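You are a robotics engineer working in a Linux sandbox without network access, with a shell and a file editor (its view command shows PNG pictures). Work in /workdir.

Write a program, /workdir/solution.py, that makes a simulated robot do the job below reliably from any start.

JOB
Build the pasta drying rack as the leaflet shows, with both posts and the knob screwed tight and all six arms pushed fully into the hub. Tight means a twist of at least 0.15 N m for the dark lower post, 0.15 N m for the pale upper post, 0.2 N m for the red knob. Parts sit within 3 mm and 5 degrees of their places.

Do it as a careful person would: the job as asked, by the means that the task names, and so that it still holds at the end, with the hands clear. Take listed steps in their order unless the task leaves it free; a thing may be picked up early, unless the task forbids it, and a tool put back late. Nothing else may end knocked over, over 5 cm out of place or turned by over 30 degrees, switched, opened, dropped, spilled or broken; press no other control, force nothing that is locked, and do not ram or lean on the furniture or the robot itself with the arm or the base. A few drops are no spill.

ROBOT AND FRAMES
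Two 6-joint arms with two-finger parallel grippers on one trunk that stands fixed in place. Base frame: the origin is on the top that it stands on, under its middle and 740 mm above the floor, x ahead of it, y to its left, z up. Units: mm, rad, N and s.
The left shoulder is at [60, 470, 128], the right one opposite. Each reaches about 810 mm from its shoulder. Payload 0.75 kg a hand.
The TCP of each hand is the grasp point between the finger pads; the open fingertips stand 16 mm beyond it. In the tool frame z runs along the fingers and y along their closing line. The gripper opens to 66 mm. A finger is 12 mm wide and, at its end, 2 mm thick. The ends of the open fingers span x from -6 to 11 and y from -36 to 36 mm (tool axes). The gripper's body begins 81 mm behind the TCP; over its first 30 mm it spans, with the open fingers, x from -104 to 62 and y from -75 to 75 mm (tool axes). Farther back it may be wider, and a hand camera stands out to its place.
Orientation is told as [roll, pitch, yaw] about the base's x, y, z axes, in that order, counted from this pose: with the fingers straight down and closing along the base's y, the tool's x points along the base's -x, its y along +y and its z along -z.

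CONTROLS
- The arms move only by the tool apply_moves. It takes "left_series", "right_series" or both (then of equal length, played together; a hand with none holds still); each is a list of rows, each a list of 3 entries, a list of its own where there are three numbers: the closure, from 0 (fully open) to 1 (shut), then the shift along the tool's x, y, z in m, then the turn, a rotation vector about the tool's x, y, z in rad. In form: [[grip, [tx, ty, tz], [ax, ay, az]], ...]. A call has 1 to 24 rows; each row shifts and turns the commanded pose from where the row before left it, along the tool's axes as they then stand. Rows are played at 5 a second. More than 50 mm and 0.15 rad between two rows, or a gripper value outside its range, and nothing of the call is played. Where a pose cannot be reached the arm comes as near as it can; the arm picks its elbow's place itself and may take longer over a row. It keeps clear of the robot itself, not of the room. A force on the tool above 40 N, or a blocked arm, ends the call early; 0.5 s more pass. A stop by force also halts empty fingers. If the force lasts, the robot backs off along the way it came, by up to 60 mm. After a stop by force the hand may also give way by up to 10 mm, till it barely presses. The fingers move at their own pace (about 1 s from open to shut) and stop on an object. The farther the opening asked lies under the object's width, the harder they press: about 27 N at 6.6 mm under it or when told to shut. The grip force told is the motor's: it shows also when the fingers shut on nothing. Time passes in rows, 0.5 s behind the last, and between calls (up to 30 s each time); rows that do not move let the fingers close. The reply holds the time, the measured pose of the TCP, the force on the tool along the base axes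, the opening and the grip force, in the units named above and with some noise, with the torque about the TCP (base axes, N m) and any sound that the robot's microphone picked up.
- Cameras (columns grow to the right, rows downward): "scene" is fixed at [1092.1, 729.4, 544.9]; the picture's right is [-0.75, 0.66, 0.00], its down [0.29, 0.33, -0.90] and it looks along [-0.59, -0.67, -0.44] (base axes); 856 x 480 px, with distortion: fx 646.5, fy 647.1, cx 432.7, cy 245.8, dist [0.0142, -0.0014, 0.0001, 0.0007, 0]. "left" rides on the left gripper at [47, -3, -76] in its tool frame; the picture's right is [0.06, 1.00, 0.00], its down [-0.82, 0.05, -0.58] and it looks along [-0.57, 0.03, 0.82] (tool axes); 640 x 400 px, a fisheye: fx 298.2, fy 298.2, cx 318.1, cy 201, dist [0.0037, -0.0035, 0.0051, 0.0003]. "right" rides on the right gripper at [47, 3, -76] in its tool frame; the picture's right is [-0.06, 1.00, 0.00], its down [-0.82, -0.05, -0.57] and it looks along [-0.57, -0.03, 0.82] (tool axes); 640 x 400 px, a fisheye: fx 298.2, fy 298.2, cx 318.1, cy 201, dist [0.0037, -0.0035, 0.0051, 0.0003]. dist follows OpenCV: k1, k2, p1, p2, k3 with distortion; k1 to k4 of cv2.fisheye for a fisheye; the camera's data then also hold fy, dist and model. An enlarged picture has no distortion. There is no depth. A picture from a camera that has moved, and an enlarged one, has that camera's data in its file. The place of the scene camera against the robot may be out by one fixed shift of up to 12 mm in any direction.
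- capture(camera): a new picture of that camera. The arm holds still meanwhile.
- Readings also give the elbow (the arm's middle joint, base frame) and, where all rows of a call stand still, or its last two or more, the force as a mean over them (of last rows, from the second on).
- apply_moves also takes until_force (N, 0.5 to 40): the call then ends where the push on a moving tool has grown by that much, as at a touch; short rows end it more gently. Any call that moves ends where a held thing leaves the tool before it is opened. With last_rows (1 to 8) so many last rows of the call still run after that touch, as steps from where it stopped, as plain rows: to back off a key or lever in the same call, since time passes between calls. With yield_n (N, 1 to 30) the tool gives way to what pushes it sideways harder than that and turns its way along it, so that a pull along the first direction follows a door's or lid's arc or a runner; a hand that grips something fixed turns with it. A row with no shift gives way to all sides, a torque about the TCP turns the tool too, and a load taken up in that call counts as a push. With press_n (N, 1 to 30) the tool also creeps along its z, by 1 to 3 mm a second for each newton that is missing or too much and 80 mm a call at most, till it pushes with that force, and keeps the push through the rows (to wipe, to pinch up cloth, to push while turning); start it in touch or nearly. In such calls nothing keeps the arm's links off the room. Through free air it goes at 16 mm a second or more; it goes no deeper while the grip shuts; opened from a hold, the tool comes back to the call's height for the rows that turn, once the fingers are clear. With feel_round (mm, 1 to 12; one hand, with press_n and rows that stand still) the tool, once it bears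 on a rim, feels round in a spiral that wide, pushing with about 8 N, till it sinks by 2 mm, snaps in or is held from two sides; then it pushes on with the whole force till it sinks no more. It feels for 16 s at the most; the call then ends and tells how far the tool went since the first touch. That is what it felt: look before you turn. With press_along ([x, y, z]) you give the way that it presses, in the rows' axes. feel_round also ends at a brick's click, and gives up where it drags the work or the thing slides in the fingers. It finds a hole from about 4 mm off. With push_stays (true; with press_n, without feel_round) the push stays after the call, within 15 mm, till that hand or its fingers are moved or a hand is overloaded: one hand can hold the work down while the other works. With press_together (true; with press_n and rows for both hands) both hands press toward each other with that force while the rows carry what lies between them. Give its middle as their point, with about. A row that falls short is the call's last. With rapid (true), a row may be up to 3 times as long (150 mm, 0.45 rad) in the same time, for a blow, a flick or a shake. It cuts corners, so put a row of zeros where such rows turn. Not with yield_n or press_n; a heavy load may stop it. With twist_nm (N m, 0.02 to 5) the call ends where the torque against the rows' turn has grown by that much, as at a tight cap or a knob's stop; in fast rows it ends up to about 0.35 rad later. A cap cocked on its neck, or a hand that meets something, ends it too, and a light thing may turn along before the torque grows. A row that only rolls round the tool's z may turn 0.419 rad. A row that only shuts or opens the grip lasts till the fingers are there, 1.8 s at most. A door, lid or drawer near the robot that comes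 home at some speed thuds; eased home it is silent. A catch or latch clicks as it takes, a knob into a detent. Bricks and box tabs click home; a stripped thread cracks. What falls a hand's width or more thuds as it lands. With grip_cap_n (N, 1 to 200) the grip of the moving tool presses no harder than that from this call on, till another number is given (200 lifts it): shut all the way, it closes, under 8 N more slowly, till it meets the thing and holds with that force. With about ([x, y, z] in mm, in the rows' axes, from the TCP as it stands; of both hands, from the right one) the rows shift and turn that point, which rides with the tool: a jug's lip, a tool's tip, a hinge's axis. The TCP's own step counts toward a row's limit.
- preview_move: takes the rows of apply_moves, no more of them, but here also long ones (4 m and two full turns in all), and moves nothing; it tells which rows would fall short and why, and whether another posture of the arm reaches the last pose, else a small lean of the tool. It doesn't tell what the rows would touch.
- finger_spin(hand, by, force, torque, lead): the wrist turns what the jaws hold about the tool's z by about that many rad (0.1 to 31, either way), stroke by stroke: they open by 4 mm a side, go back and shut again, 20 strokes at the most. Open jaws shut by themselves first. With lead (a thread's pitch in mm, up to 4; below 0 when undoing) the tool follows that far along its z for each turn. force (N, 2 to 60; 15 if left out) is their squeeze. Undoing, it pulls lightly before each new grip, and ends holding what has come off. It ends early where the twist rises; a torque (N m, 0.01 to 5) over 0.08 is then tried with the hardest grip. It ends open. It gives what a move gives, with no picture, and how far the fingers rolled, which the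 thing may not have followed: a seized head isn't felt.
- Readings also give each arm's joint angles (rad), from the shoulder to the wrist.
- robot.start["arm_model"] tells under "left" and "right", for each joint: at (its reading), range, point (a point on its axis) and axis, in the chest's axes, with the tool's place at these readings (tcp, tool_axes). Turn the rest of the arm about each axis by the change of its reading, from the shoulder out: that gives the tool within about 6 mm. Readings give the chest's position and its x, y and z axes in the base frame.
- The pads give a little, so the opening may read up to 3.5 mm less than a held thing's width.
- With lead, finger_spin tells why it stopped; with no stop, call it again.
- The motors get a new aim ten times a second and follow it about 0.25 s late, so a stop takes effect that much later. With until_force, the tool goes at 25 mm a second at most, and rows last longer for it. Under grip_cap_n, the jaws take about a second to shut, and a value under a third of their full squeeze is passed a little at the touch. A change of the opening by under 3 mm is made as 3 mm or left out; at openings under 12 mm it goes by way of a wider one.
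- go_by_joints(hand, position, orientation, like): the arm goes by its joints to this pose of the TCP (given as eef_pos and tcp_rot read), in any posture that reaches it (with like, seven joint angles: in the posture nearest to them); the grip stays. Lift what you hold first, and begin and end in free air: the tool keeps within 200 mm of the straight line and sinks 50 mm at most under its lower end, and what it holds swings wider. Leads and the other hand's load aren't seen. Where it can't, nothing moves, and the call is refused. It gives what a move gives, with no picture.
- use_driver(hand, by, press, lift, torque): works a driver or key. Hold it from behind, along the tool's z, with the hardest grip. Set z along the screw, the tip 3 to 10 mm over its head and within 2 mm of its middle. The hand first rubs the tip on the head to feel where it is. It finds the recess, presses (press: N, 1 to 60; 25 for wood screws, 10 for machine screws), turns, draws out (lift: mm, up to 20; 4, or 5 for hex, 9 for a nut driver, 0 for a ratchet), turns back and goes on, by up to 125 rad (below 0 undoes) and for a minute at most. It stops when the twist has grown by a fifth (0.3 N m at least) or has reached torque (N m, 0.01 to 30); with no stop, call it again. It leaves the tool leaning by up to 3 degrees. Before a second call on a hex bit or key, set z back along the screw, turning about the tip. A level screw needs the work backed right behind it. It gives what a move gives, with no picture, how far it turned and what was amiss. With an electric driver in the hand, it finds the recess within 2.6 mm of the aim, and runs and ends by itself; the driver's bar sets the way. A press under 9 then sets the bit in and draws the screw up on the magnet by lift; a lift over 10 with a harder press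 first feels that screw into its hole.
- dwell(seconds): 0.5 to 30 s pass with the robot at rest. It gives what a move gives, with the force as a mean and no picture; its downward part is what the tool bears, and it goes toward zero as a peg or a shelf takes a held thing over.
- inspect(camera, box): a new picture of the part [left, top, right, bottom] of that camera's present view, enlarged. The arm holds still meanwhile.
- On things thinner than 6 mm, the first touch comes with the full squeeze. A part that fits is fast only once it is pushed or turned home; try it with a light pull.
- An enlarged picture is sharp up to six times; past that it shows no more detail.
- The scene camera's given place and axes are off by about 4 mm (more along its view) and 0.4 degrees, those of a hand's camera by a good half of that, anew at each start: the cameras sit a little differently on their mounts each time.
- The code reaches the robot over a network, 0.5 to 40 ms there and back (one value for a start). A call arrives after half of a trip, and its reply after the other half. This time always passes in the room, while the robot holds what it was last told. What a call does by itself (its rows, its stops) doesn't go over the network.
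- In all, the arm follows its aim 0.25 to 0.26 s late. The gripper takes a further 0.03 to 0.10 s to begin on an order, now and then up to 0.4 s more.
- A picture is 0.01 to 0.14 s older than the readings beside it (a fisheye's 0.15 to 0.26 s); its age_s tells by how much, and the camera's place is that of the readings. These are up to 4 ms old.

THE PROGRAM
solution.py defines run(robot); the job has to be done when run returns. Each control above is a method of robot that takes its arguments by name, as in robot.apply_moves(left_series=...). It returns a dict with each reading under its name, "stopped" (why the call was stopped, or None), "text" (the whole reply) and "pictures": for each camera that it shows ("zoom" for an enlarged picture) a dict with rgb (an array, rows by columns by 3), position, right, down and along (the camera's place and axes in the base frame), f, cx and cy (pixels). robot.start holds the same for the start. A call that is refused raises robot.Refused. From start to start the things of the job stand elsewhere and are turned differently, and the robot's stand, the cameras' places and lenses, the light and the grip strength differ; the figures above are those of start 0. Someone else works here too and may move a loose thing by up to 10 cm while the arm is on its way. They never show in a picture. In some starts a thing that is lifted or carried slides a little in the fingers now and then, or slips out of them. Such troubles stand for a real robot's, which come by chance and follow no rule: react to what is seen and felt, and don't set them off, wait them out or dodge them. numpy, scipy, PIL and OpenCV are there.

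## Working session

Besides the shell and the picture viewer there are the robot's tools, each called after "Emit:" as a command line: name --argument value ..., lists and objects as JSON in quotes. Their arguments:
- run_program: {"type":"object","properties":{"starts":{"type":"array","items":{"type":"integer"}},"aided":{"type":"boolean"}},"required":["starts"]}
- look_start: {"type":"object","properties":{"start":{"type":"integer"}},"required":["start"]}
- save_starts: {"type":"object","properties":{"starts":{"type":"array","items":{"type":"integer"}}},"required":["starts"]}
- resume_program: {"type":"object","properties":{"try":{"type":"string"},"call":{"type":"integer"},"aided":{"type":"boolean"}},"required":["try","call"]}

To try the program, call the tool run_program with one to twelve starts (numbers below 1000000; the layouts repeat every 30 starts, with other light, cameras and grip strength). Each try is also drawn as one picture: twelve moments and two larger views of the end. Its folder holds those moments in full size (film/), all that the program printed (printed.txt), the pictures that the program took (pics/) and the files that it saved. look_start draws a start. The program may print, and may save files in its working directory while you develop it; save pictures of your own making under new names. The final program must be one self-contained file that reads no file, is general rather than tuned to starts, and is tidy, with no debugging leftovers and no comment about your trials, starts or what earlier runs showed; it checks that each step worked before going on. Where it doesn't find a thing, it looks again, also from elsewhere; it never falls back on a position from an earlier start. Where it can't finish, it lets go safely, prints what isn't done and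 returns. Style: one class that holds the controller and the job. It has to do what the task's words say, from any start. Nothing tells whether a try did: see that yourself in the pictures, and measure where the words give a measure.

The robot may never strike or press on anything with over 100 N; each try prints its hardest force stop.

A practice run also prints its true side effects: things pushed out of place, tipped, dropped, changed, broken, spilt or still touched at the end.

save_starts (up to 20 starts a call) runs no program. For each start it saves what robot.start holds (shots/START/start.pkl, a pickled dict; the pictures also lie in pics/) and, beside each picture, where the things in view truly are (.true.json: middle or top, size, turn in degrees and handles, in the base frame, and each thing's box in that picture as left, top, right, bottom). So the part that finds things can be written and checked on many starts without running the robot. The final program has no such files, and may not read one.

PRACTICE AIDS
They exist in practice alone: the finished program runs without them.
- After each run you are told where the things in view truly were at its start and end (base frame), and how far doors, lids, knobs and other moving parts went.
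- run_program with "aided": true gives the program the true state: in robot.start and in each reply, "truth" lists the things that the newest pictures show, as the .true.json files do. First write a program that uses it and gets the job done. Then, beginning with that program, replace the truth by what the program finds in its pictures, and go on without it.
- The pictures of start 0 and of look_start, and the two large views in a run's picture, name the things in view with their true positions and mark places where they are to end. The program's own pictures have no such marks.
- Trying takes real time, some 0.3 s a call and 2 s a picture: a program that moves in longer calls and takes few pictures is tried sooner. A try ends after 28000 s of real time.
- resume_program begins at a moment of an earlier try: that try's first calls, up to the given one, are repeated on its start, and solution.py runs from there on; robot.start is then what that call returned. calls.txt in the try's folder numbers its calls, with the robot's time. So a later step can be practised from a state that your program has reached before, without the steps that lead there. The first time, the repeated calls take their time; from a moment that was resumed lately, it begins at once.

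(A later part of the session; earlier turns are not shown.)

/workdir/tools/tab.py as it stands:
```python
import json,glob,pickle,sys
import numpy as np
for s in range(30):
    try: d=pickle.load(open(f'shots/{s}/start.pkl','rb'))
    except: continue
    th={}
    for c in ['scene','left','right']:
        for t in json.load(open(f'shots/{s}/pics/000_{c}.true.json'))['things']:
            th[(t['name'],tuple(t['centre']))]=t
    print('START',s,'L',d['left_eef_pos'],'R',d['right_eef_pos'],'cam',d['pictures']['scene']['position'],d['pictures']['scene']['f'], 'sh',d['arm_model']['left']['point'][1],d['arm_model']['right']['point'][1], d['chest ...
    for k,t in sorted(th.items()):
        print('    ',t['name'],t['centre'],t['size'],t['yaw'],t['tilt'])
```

View /workdir/scratch/m0.jpg

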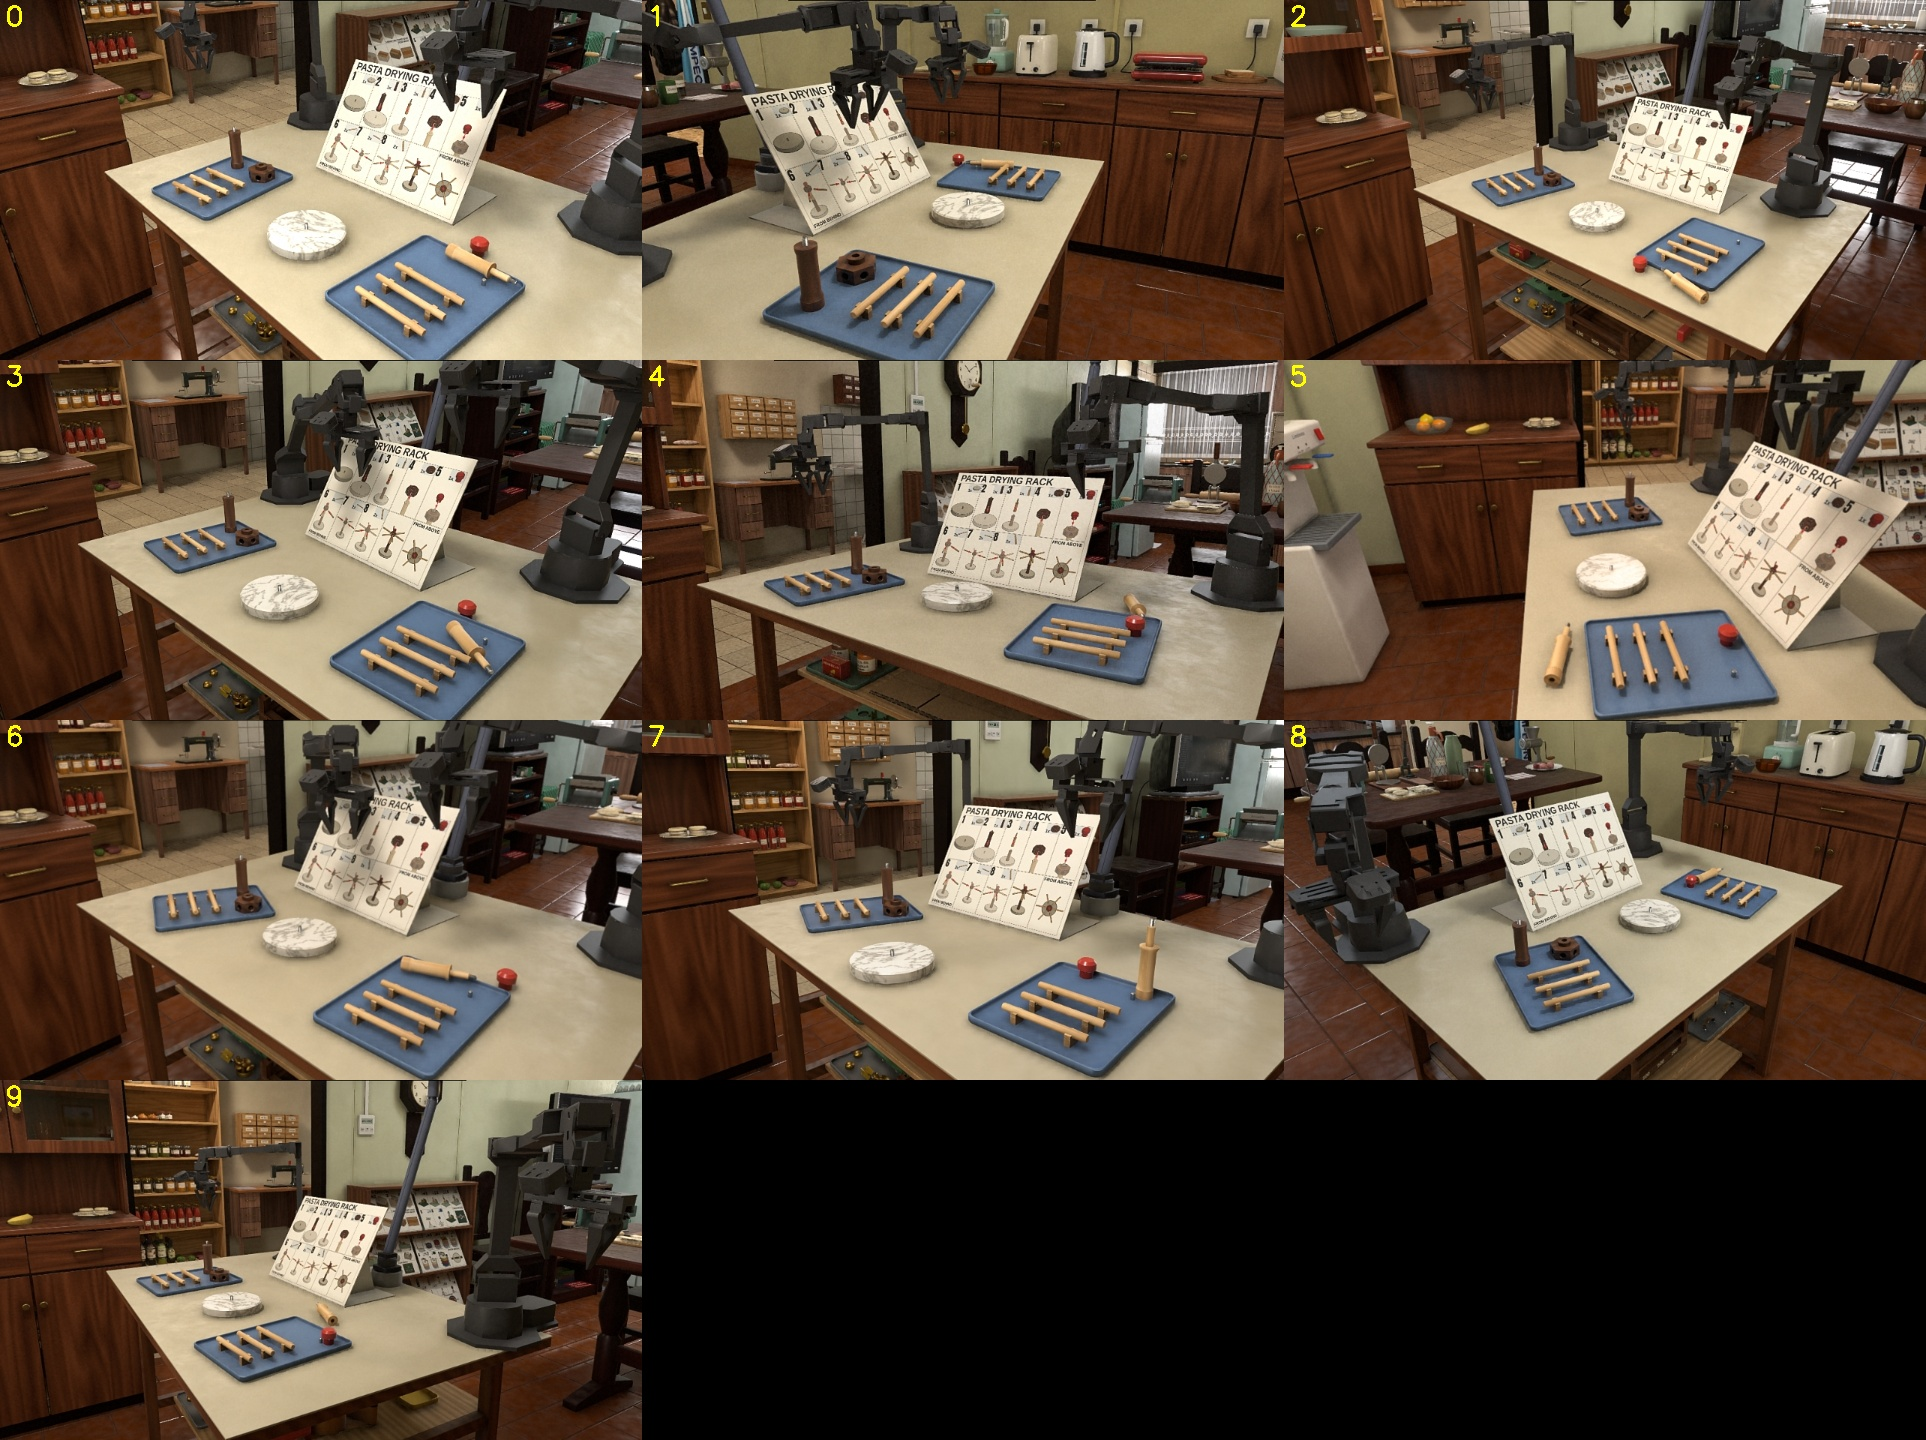

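View /workdir/scratch/m1.jpg

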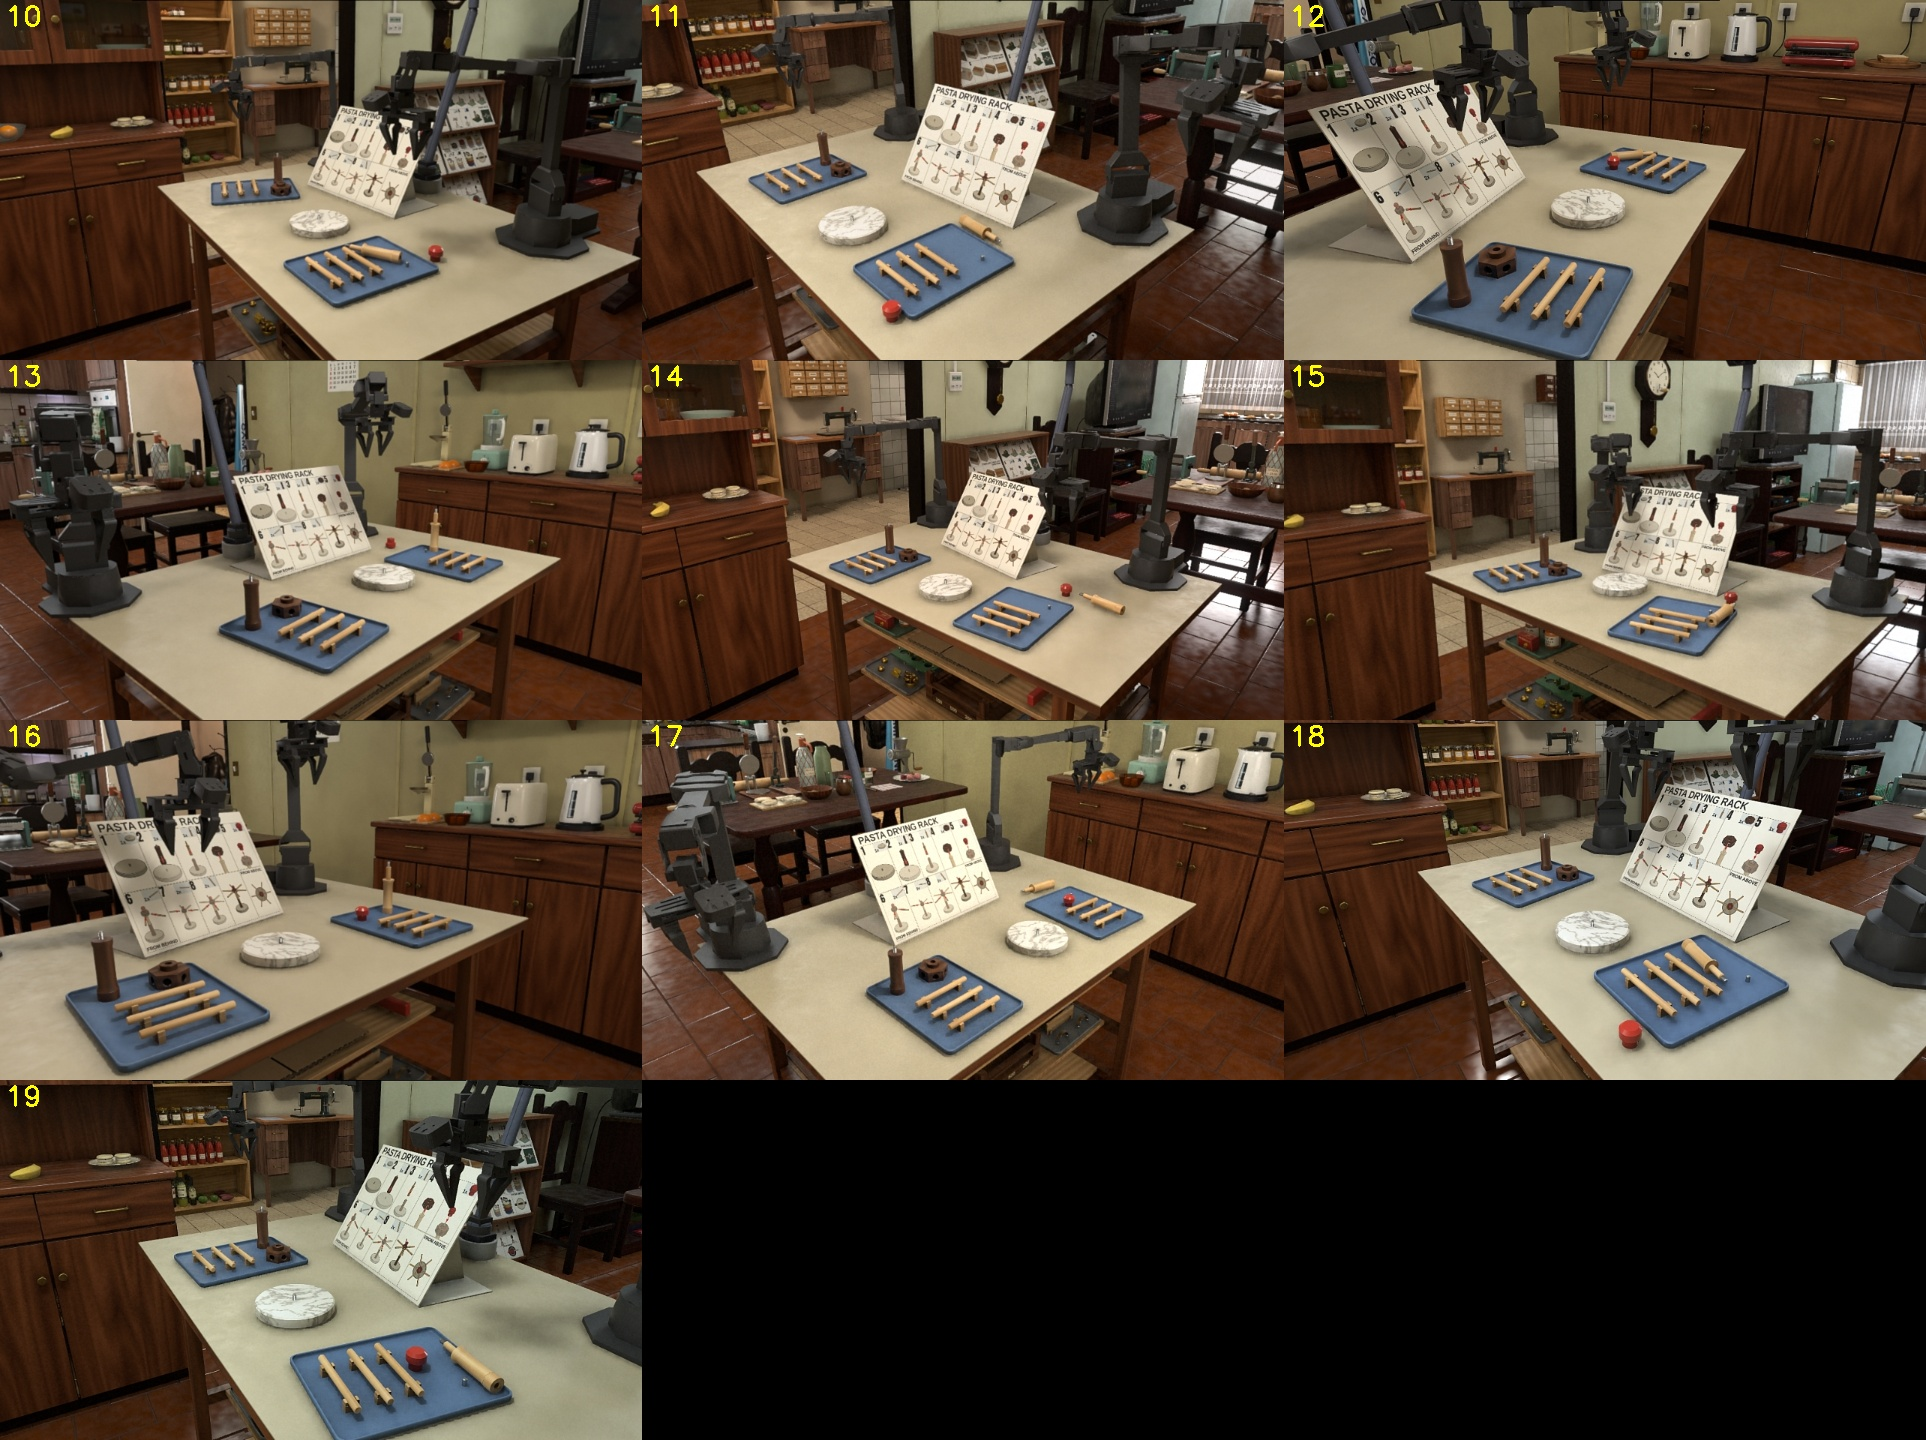

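```bash
cd /workdir; cat > solution.py <<'E'
import numpy as np, cv2
def run(robot):
    print([k for k in robot.start.keys()])
    print([m for m in dir(robot) if not m.startswith('_')])
    def z(name, box, cam='scene'):
        r=robot.inspect(camera=cam, box=box)
        p=r['pictures']['zoom']
        print(name, {k:(v if k!='rgb' else v.shape) for k,v in p.items()}, r['text'])
    z('leaf',[415,70,685,305])
    z('leaf1',[440,80,560,190])
    z('leaf2',[540,100,680,220])
    z('leaf3',[420,150,560,270])
    z('leaf4',[510,180,660,300])
    z('hub',[290,160,400,250])
    z('pale',[585,305,700,390])
    z('foot',[350,270,470,355])
    z('arms',[465,340,630,455])
    z('paleL',[325,50,460,150],'left')
E
```

```text
(no output)
```

Emit:
run_program --starts '[0]' --aided true

```text
start 0: the program ran to its end; ended at 1 s after 10 calls; force stops 0; side effects: none; picture: runs/003_start0/film.png
truly, at the start (base frame, mm): marble foot middle [563.0, 69.0, 19.0], turned -149.0 degrees; six-sided hub middle [469.0, -221.0, 23.0], turned 98.0 degrees; wooden arm middle [521.0, 338.0, 23.0], turned 90.0 degrees; wooden arm middle [556.0, -254.0, 23.0], turned 98.0 degrees; wooden arm middle [571.0, 338.0, 23.0], turned 90.0 degrees; wooden arm middle [605.0, -247.0, 23.0], turned 98.0 degrees; wooden arm middle [621.0, 338.0, 23.0], turned 90.0 degrees; wooden arm middle [655.0, -240.0, 23.0], turned 98.0 degrees; dark lower post middle [478.0, -321.0, 62.0], turned 98.0 degrees; pale upper post middle [407.0, 370.0, 20.0], turned -91.0 degrees; red knob middle [353.0, 332.0, 17.0], turned -30.0 degrees; pasta drying rack leaflet middle [218.0, 25.0, 133.0], turned 93.0 degrees; blue parts tray middle [524.0, 338.0, 12.0], turned 90.0 degrees
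truly, at the end (base frame, mm): marble foot middle [563.0, 69.0, 19.0], turned -149.0 degrees; six-sided hub middle [469.0, -221.0, 23.0], turned 98.0 degrees; wooden arm middle [521.0, 338.0, 23.0], turned 90.0 degrees; wooden arm middle [556.0, -254.0, 23.0], turned 98.0 degrees; wooden arm middle [571.0, 338.0, 23.0], turned 90.0 degrees; wooden arm middle [605.0, -247.0, 23.0], turned 98.0 degrees; wooden arm middle [621.0, 338.0, 23.0], turned 90.0 degrees; wooden arm middle [655.0, -240.0, 23.0], turned 98.0 degrees; dark lower post middle [478.0, -321.0, 62.0], turned 98.0 degrees; pale upper post middle [407.0, 370.0, 20.0], turned -91.0 degrees; red knob middle [353.0, 332.0, 17.0], turned -30.0 degrees; pasta drying rack leaflet middle [218.0, 25.0, 133.0], turned 93.0 degrees; blue parts tray middle [524.0, 338.0, 12.0], turned 90.0 degrees
t has an f, cx and cy of its own
leaf2 {'position': array([1092.1,  729.4,  544.9]), 'right': array([-0.7505,  0.6609,  0.    ]), 'down': array([ 0.293 ,  0.3327, -0.8964]), 'along': array([-0.5924, -0.6727, -0.4433]), 'f': 2586.6, 'cx': -279.7, 'cy': 581.8, 'age_s': 0.115, 'rgb': (479, 856, 3)} 4.00 times; it has an f, cx and cy of its own
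leaf3 {'position': array([1092.1,  729.4,  544.9]), 'right': array([-0.7505,  0.6609,  0.    ]), 'down': array([ 0.293 ,  0.3327, -0.8964]), 'along': array([-0.5924, -0.6727, -0.4433]), 'f': 2584.8, 'cx': 199.1, 'cy': 382.5, 'age_s': 0.099, 'rgb': (479, 856, 3)} 4.00 times; it has an f, cx and cy of its own
leaf4 {'position': array([1092.1,  729.4,  544.9]), 'right': array([-0.7505,  0.6609,  0.    ]), 'down': array([ 0.293 ,  0.3327, -0.8964]), 'along': array([-0.5924, -0.6727, -0.4433]), 'f': 2586.6, 'cx': -180.1, 'cy': 262.6, 'age_s': 0.082, 'rgb': (479, 856, 3)} 4.00 times; it has an f, cx and cy of its own
hub {'position': array([1092.1,  729.4,  544.9]), 'right': array([-0.7505,  0.6609,  0.    ]), 'down': array([ 0.293 ,  0.3327, -0.8964]), 'along': array([-0.5924, -0.6727, -0.4433]), 'f': 3445.6, 'cx': 895.3, 'cy': 456.8, 'age_s': 0.066, 'rgb': (479, 856, 3)} 5.33 times; it has an f, cx and cy of its own
pale {'position': array([1092.1,  729.4,  544.9]), 'right': array([-0.7505,  0.6609,  0.    ]), 'down': array([ 0.293 ,  0.3327, -0.8964]), 'along': array([-0.5924, -0.6727, -0.4433]), 'f': 3651.1, 'cx': -753.5, 'cy': -333.2, 'age_s': 0.116, 'rgb': (479, 856, 3)} 5.65 times; it has an f, cx and cy of its own
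foot {'position': array([1092.1,  729.4,  544.9]), 'right': array([-0.7505,  0.6609,  0.    ]), 'down': array([ 0.293 ,  0.3327, -0.8964]), 'along': array([-0.5924, -0.6727, -0.4433]), 'f': 3647.6, 'cx': 556.1, 'cy': -136.3, 'age_s': 0.099, 'rgb': (479, 856, 3)} 5.64 times; it has an f, cx and cy of its own
arms {'position': array([1092.1,  729.4,  544.9]), 'right': array([-0.7505,  0.6609,  0.    ]), 'down': array([ 0.293 ,  0.3327, -0.8964]), 'along': array([-0.5924, -0.6727, -0.4433]), 'f': 2698.7, 'cx': -50.2, 'cy': -392.0, 'age_s': 0.083, 'rgb': (479, 856, 3)} 4.17 times; it has an f, cx and cy of its own
paleL {'position': array([288.5, 248.7, 351.2]), 'right': array([-0.0599,  0.9981,  0.0089]), 'down': array([0.822 , 0.0443, 0.5678]), 'along': array([ 0.5663,  0.0414, -0.8231]), 'f': 1171.3, 'cx': -27.4, 'cy': 775.9, 'age_s': 0.226, 'rgb': (640, 640, 3)} 3.93 times; it has an f, cx and cy of its own
```

```bash
cd /workdir; ls -R runs/003_start0; head -c 1500 runs/003_start0/printed.txt; cat runs/003_start0/calls.txt; python3 - <<'E'
import cv2,numpy as np,glob
fs=sorted(glob.glob('runs/003_start0/pics/*zoom*.png'))
ims=[cv2.imread(f) for f in fs]
cv2.imwrite('scratch/a.jpg',np.vstack([np.hstack(ims[1:3]),np.hstack(ims[3:5])]),[1,95])
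cv2.imwrite('scratch/b.jpg',np.vstack([np.hstack(ims[5:7]),np.hstack(ims[7:9])]),[1,95])
E
```

```text
runs/003_start0:
calls.txt
film
film.png
pics
printed.txt
solution.py

runs/003_start0/film:
00_0s.png
01_0s.png
02_0s.png
03_0s.png
04_0s.png
05_0s.png
06_1s.png
07_1s.png
08_1s.png
09_1s.png
10_1s.png
11_1s.png

runs/003_start0/pics:
000_left.json
000_left.png
000_right.json
000_right.png
000_scene.json
000_scene.png
001_zoom.json
001_zoom.png
002_zoom.json
002_zoom.png
003_zoom.json
003_zoom.png
004_zoom.json
004_zoom.png
005_zoom.json
005_zoom.png
006_zoom.json
006_zoom.png
007_zoom.json
007_zoom.png
008_zoom.json
008_zoom.png
009_zoom.json
009_zoom.png
010_zoom.json
010_zoom.png
['stopped', 'text', 'time_s', 'left_eef_pos', 'left_tcp_rot', 'left_ft_force', 'left_torque', 'left_opening', 'left_grasp_force', 'left_joint angles', 'left_elbow', 'right_eef_pos', 'right_tcp_rot', 'right_ft_force', 'right_torque', 'right_opening', 'right_grasp_force', 'right_joint angles', 'right_elbow', 'chest position', 'chest axes', 'truth', 'pictures', 'arm_model']
['Refused', 'start']
leaf {'position': array([1092.1,  729.4,  544.9]), 'right': array([-0.7505,  0.6609,  0.    ]), 'down': array([ 0.293 ,  0.3327, -0.8964]), 'along': array([-0.5924, -0.6727, -0.4433]), 'f': 1320.3, 'cx': 189.1, 'cy': 358.2, 'age_s': 0.091, 'rgb': (479, 856, 3)} 2.04 times; it has an f, cx and cy of its own
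leaf1 {'position': array([1092.1,  729.4,  544.9]), 'right': array([-0.7505,  0.6609,  0.    ]), 'down': array([ 0.293 ,  0.3327, -0.8964]), 'along': array([-0.5924, -0.6727, -0.4433]), 'f': 2821.0, 'cx': 134.6, 'cy': 722.1, 'age_s': 0.075, 'rgb': (479, 856, 3)} 4.36 times; it has an f, cx and cy of its own
leaf2 {'position': array([1092.1,  729.4,  544.9]), 'right': array([-0.7505,  0.6609,  0.    ]), 'down': array([ 0.293 ,  0.3327, -0.8964]), 'along': array([-0.5924, -0.6727, -0.4433]), 'f': 2586.6, 'cx': -279.7, 'cy': 581.8, 'age_s': 0.115, 'rgb': (479, 856, 3)} 4.00 times; it has an f, cx and cy of its own
leaf3 {'position': array([1092.1,  729.4,  544.9]), 'right': array([-0.7505,  0.6609,  0.    ]), 'down': array([ 0.293 ,  0.3327, -0.8964]), 'along': array([-0.5924, -0.6727, -0.1 0.1 s inspect
2 0.1 s inspect
3 0.1 s inspect
4 0.2 s inspect
5 0.2 s inspect
6 0.3 s inspect
7 0.3 s inspect
8 0.4 s inspect
9 0.5 s inspect
10 0.5 s inspect
```

View /workdir/scratch/a.jpg

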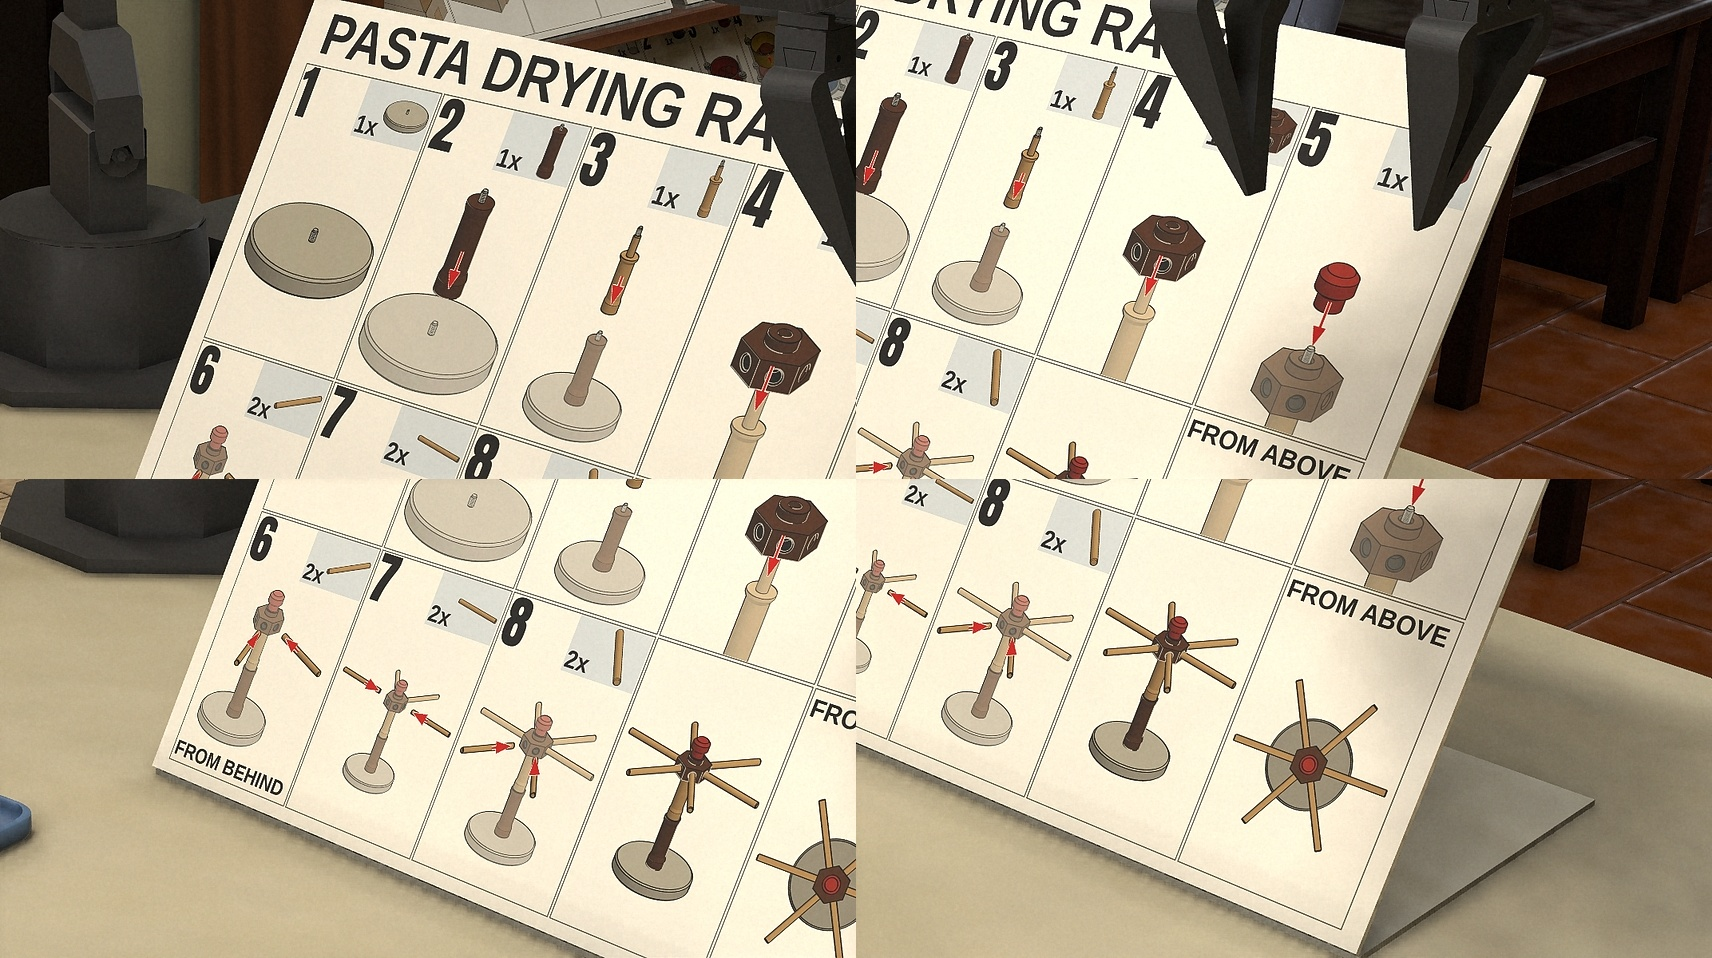

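View /workdir/scratch/b.jpg

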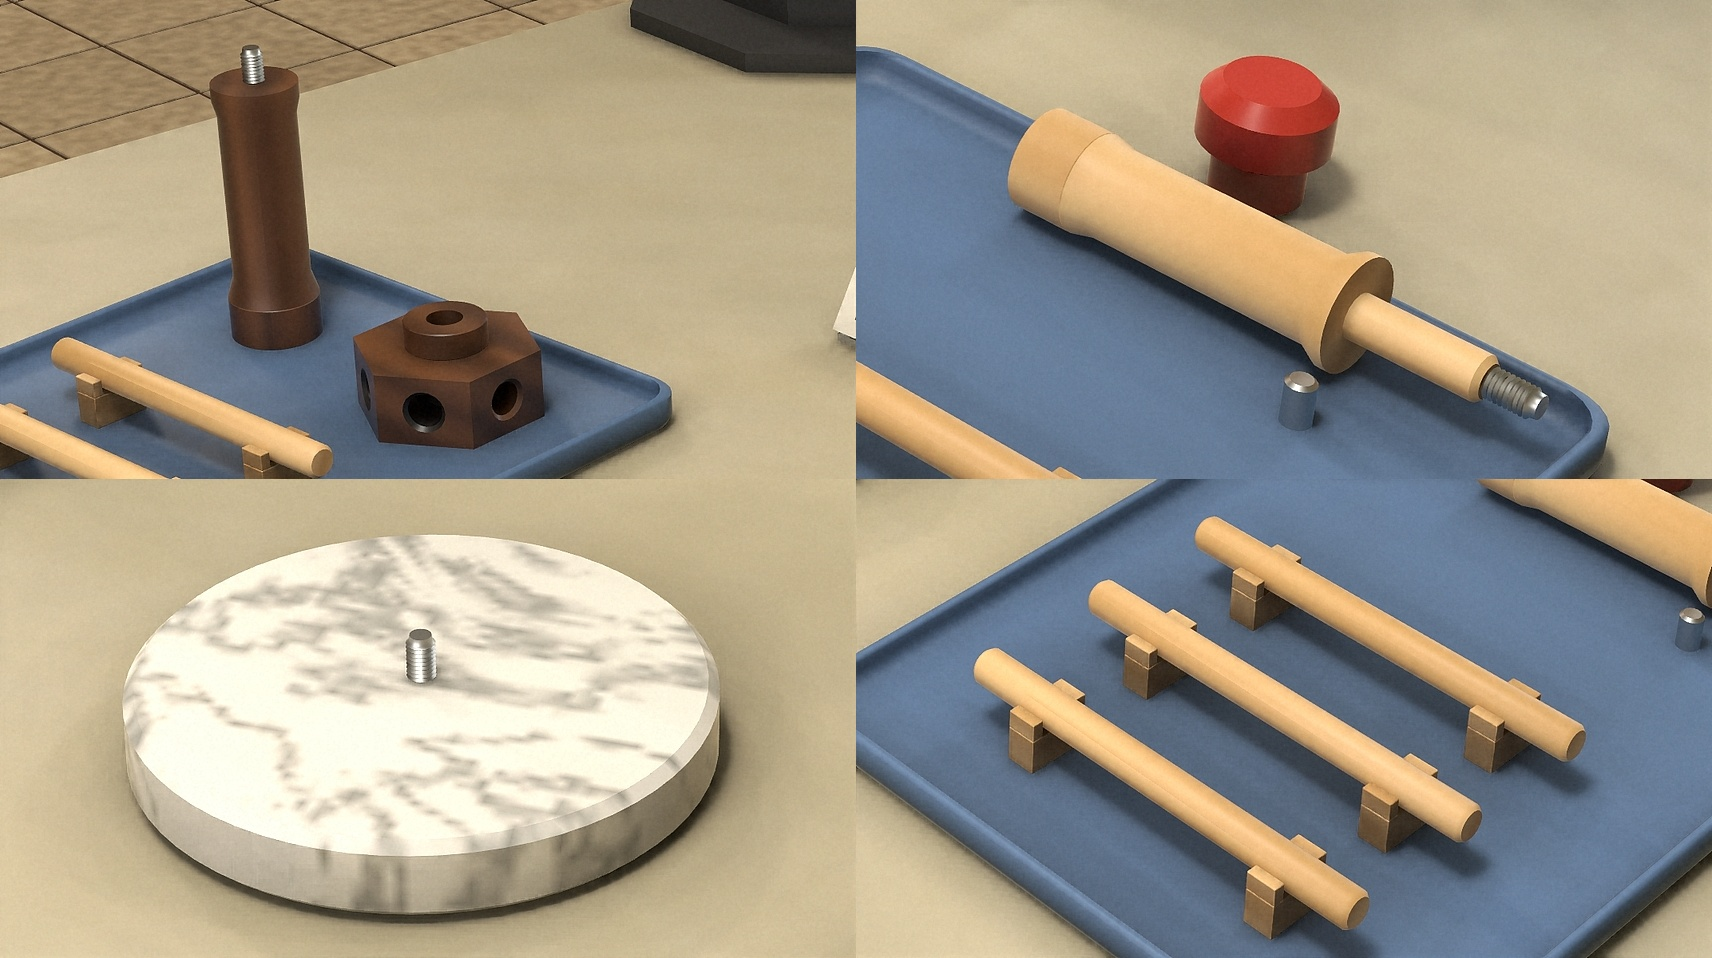

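```bash
cd /workdir
cat > tools/base0.py <<'E'
import numpy as np, cv2, pickle, time
from scipy.spatial.transform import Rotation as Rot
np.set_printoptions(precision=2, suppress=True, linewidth=200)
R0=np.diag([-1.,1.,-1.])
def rv(v): return Rot.from_rotvec(v).as_matrix()
def vr(R): return Rot.from_matrix(R).as_rotvec()
def rpy2R(r): return Rot.from_euler('xyz',r).as_matrix()@R0
def R2rpy(R): return Rot.from_matrix(R@R0.T).as_euler('xyz')
class Dev:
    def __init__(s,robot):
        s.robot=robot; s.last=robot.start; s.log=[]; s.cmd={}; s.grip={'left':0.,'right':0.}
        for h in ('left','right'): s.cmd[h]=s.pose(h)
        s.rec('start',{},robot.start)
    def rec(s,name,kw,r):
        d={k:v for k,v in r.items() if k!='pictures'}
        d['pics']={c:{k:v for k,v in p.items()} for c,p in r.get('pictures',{}).items()}
        d['call']=name; d['kw']=kw; d['cmd']={h:(c[0].copy(),c[1].copy()) for h,c in s.cmd.items()}
        s.log.append(d)
    def save(s): pickle.dump(s.log,open('log.pkl','wb'))
    def call(s,name,**kw):
        r=getattr(s.robot,name)(**kw)
        if 'left_eef_pos' in r: s.last=r
        s.rec(name,kw,r); return r
    def pose(s,h): return np.array(s.last[h+'_eef_pos'],float),rpy2R(s.last[h+'_tcp_rot'])
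    def rows(s,h,p,R,n=None,step=25.,turn=0.12):
        p0,Rc=s.cmd[h]; w=vr(Rc.T@R); d=np.array(p)-p0
        if n is None: n=int(max(1,np.ceil(np.linalg.norm(d)/step),np.ceil(np.linalg.norm(w)/turn)))
        out=[]
        for i in range(n):
            Ri=Rc@rv(w*i/n)
            out.append([s.grip[h],(Ri.T@d/n/1000).tolist(),(w/n).tolist()])
        return out
    def move(s,h,p,R=None,n=None,step=25.,hold=0,**kw):
        if R is None: R=s.cmd[h][1]
        rows=s.rows(h,p,R,n,step)+[[s.grip[h],[0,0,0],[0,0,0]]]*hold
        s.cmd[h]=(np.array(p,float),R)
        for i in range(0,len(rows),24):
            r=s.call('apply_moves',**{h+'_series':rows[i:i+24]},**kw)
            if r['stopped']: print('STOP',r['stopped']); s.cmd[h]=s.pose(h); break
        return r
    def show(s,h,tag=''):
        p,R=s.pose(h); pc,Rc=s.cmd[h]; l=s.last
        print(tag,'t',l['time_s'],'p',p,'err',p-pc,'rot',np.degrees(vr(R@Rc.T)),'F',np.array(l[h+'_ft_force']),'T',np.array(l[h+'_torque']),'op',l[h+'_opening'],l[h+'_grasp_force'])
E
cat tools/base0.py > solution.py; cat >> solution.py <<'E'
def run(robot):
    d=Dev(robot); h='left'
    t=time.time()
    r=d.move(h,d.cmd[h][0],n=1); print(r['text'], list(r['pictures']), time.time()-t); d.show(h,'zero')
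    r=d.move(h,d.cmd[h][0],n=5); d.show(h,'zero')
    d.move(h,[420,330,200],R0); d.show(h,'move')
    d.call('dwell',seconds=1); d.show(h,'dwell')
    d.call('dwell',seconds=3); d.show(h,'dwell')
    for ax in range(3):
        for sg in (1,-1):
            for i in range(6):
                p=d.cmd[h][0].copy(); p[ax]+=sg*2
                d.move(h,p); d.show(h,f'ax{ax} {sg}')
    for ax in range(3):
        for sg in (1,-1):
            for i in range(4):
                w=np.zeros(3); w[ax]=sg*np.radians(1.5)
                d.move(h,d.cmd[h][0],rv(w)@d.cmd[h][1]); d.show(h,f'rot{ax} {sg}')
    print(time.time()-t)
    r=d.call('capture',camera='left'); print(r['text'],r.keys(),time.time()-t)
    r=d.call('preview_move',left_series=[[0,[-0.15,-0.25,0],[0,0,0]]]); print(r['text'])
    d.save()
E
```

```text
(no output)
```

Emit:
run_program --starts '[0]' --aided true

```text
start 0: the program ran to its end; ended at 54 s after 67 calls; force stops 0; side effects: none; picture: runs/004_start0/film.png
truly, at the start (base frame, mm): marble foot middle [563.0, 69.0, 19.0], turned -149.0 degrees; six-sided hub middle [469.0, -221.0, 23.0], turned 98.0 degrees; wooden arm middle [521.0, 338.0, 23.0], turned 90.0 degrees; wooden arm middle [556.0, -254.0, 23.0], turned 98.0 degrees; wooden arm middle [571.0, 338.0, 23.0], turned 90.0 degrees; wooden arm middle [605.0, -247.0, 23.0], turned 98.0 degrees; wooden arm middle [621.0, 338.0, 23.0], turned 90.0 degrees; wooden arm middle [655.0, -240.0, 23.0], turned 98.0 degrees; dark lower post middle [478.0, -321.0, 62.0], turned 98.0 degrees; pale upper post middle [407.0, 370.0, 20.0], turned -91.0 degrees; red knob middle [353.0, 332.0, 17.0], turned -30.0 degrees; pasta drying rack leaflet middle [218.0,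 25.0, 133.0], turned 93.0 degrees; blue parts tray middle [524.0, 338.0, 12.0], turned 90.0 degrees
truly, at the end (base frame, mm): marble foot middle [563.0, 69.0, 19.0], turned -149.0 degrees; six-sided hub middle [469.0, -221.0, 23.0], turned 98.0 degrees; wooden arm middle [521.0, 338.0, 23.0], turned 90.0 degrees; wooden arm middle [556.0, -254.0, 23.0], turned 98.0 degrees; wooden arm middle [571.0, 338.0, 23.0], turned 90.0 degrees; wooden arm middle [605.0, -247.0, 23.0], turned 98.0 degrees; wooden arm middle [621.0, 338.0, 23.0], turned 90.0 degrees; wooden arm middle [655.0, -240.0, 23.0], turned 98.0 degrees; dark lower post middle [478.0, -321.0, 62.0], turned 98.0 degrees; pale upper post middle [407.0, 370.0, 20.0], turned -91.0 degrees; red knob middle [353.0, 332.0, 17.0], turned -30.0 degrees; blue parts tray middle [524.0, 338.0, 12.0], turned 90.0 degrees; pasta drying rack leaflet middle [218.0, 25.0, 133.0], turned 93.0 degrees
 195.8] err [ 2.5 -1.9 -4.2] rot [ 0.29  0.57 -0.  ] F [12.1 -5.6  5.5] T [0.15 0.26 0.05] op 65.9 0.0
rot1 1 t 42.6 p [418.6 329.2 196.7] err [-1.4 -0.8 -3.3] rot [-0.11  0.51  0.  ] F [-9.   3.8 -6.6] T [-0.02 -0.31  0.04] op 65.9 0.0
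rot1 1 t 43.4 p [418.  330.4 200.2] err [-2.   0.4  0.2] rot [-0.4  -0.31  0.02] F [-12.8   4.4  -5.5] T [-0.05 -0.27  0.01] op 65.9 0.0
rot1 1 t 44.1 p [417.9 329.9 200.9] err [-2.1 -0.1  0.9] rot [-0.29 -0.37  0.02] F [-12.5   3.3  -6.1] T [-0.02 -0.28  0.03] op 65.9 0.0
rot1 1 t 44.8 p [418.1 329.8 200.8] err [-1.9 -0.2  0.8] rot [-0.29 -0.39  0.03] F [-13.4   4.   -6.2] T [-0.02 -0.29  0.02] op 65.9 0.0
rot1 -1 t 45.6 p [421.6 329.4 200.2] err [ 1.6 -0.6  0.2] rot [-0.4   0.31  0.03] F [ 7.5 -3.2  5.3] T [0.05 0.27 0.02] op 65.9 0.0
rot1 -1 t 46.3 p [423.  330.1 193.4] err [ 3.   0.1 -6.6] rot [-0.11  1.13  0.01] F [13.5 -4.7  4.8] T [ 0.04  0.26 -0.01] op 65.9 0.1
rot1 -1 t 47.1 p [423.  329.3 193.3] err [ 3.  -0.7 -6.7] rot [-0.17  1.36  0.01] F [13.8 -5.1  5.2] T [ 0.03  0.29 -0.02] op 65.9 0.0
rot1 -1 t 47.8 p [423.  328.1 193.1] err [ 3.  -1.9 -6.9] rot [ 0.   1.2 -0. ] F [14.6 -5.3  5.1] T [ 0.02  0.25 -0.03] op 65.9 0.0
rot2 1 t 48.5 p [422.8 328.6 193.2] err [ 2.8 -1.4 -6.8] rot [ 0.09  1.03 -0.13] F [14.  -4.9  3.9] T [ 0.05  0.31 -0.02] op 65.9 0.0
rot2 1 t 49.3 p [422.3 328.4 193.3] err [ 2.3 -1.6 -6.7] rot [-0.05  1.09 -0.42] F [13.7 -5.5  3.8] T [ 0.19  0.27 -0.06] op 65.9 0.1
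rot2 1 t 50.0 p [422.4 328.8 193.6] err [ 2.4 -1.2 -6.4] rot [-0.07  0.91 -0.32] F [11.6 -4.2  2.7] T [-0.04  0.14 -0.03] op 65.9 0.1
rot2 1 t 50.8 p [422.1 328.3 193.6] err [ 2.1 -1.7 -6.4] rot [-0.21  0.9  -0.5 ] F [10.6 -3.6  2.7] T [ 0.13  0.19 -0.04] op 65.9 0.0
rot2 -1 t 51.5 p [422.  329.1 193.4] err [ 2.  -0.9 -6.6] rot [0.16 0.82 0.43] F [ 3.4 -1.7 -1.1] T [-0.15 -0.26  0.04] op 65.9 0.0
rot2 -1 t 52.3 p [421.9 328.2 193.7] err [ 1.9 -1.8 -6.3] rot [-0.05  0.92  0.5 ] F [10.3 -3.6  2.4] T [0.17 0.15 0.03] op 65.9 0.0
rot2 -1 t 53.1 p [421.8 328.2 193.7] err [ 1.8 -1.8 -6.3] rot [-0.14  0.91 -0.12] F [ 3.4 -0.7 -1.7] T [-0.11 -0.18 -0.04] op 65.9 0.1
rot2 -1 t 53.8 p [421.7 328.1 193.9] err [ 1.7 -1.9 -6.1] rot [-0.11  0.92  0.  ] F [ 8.7 -3.5  0.9] T [ 0.1   0.15 -0.03] op 65.9 0.1
38.02861046791077
taken dict_keys(['stopped', 'text', 'taken', 'truth', 'pictures']) 38.75394058227539
left hand would fall short: row 1 (row 1: the arm is stretched; short by 112.0 mm and 0.0 rad; no clear posture reaches the last pose from here)
```

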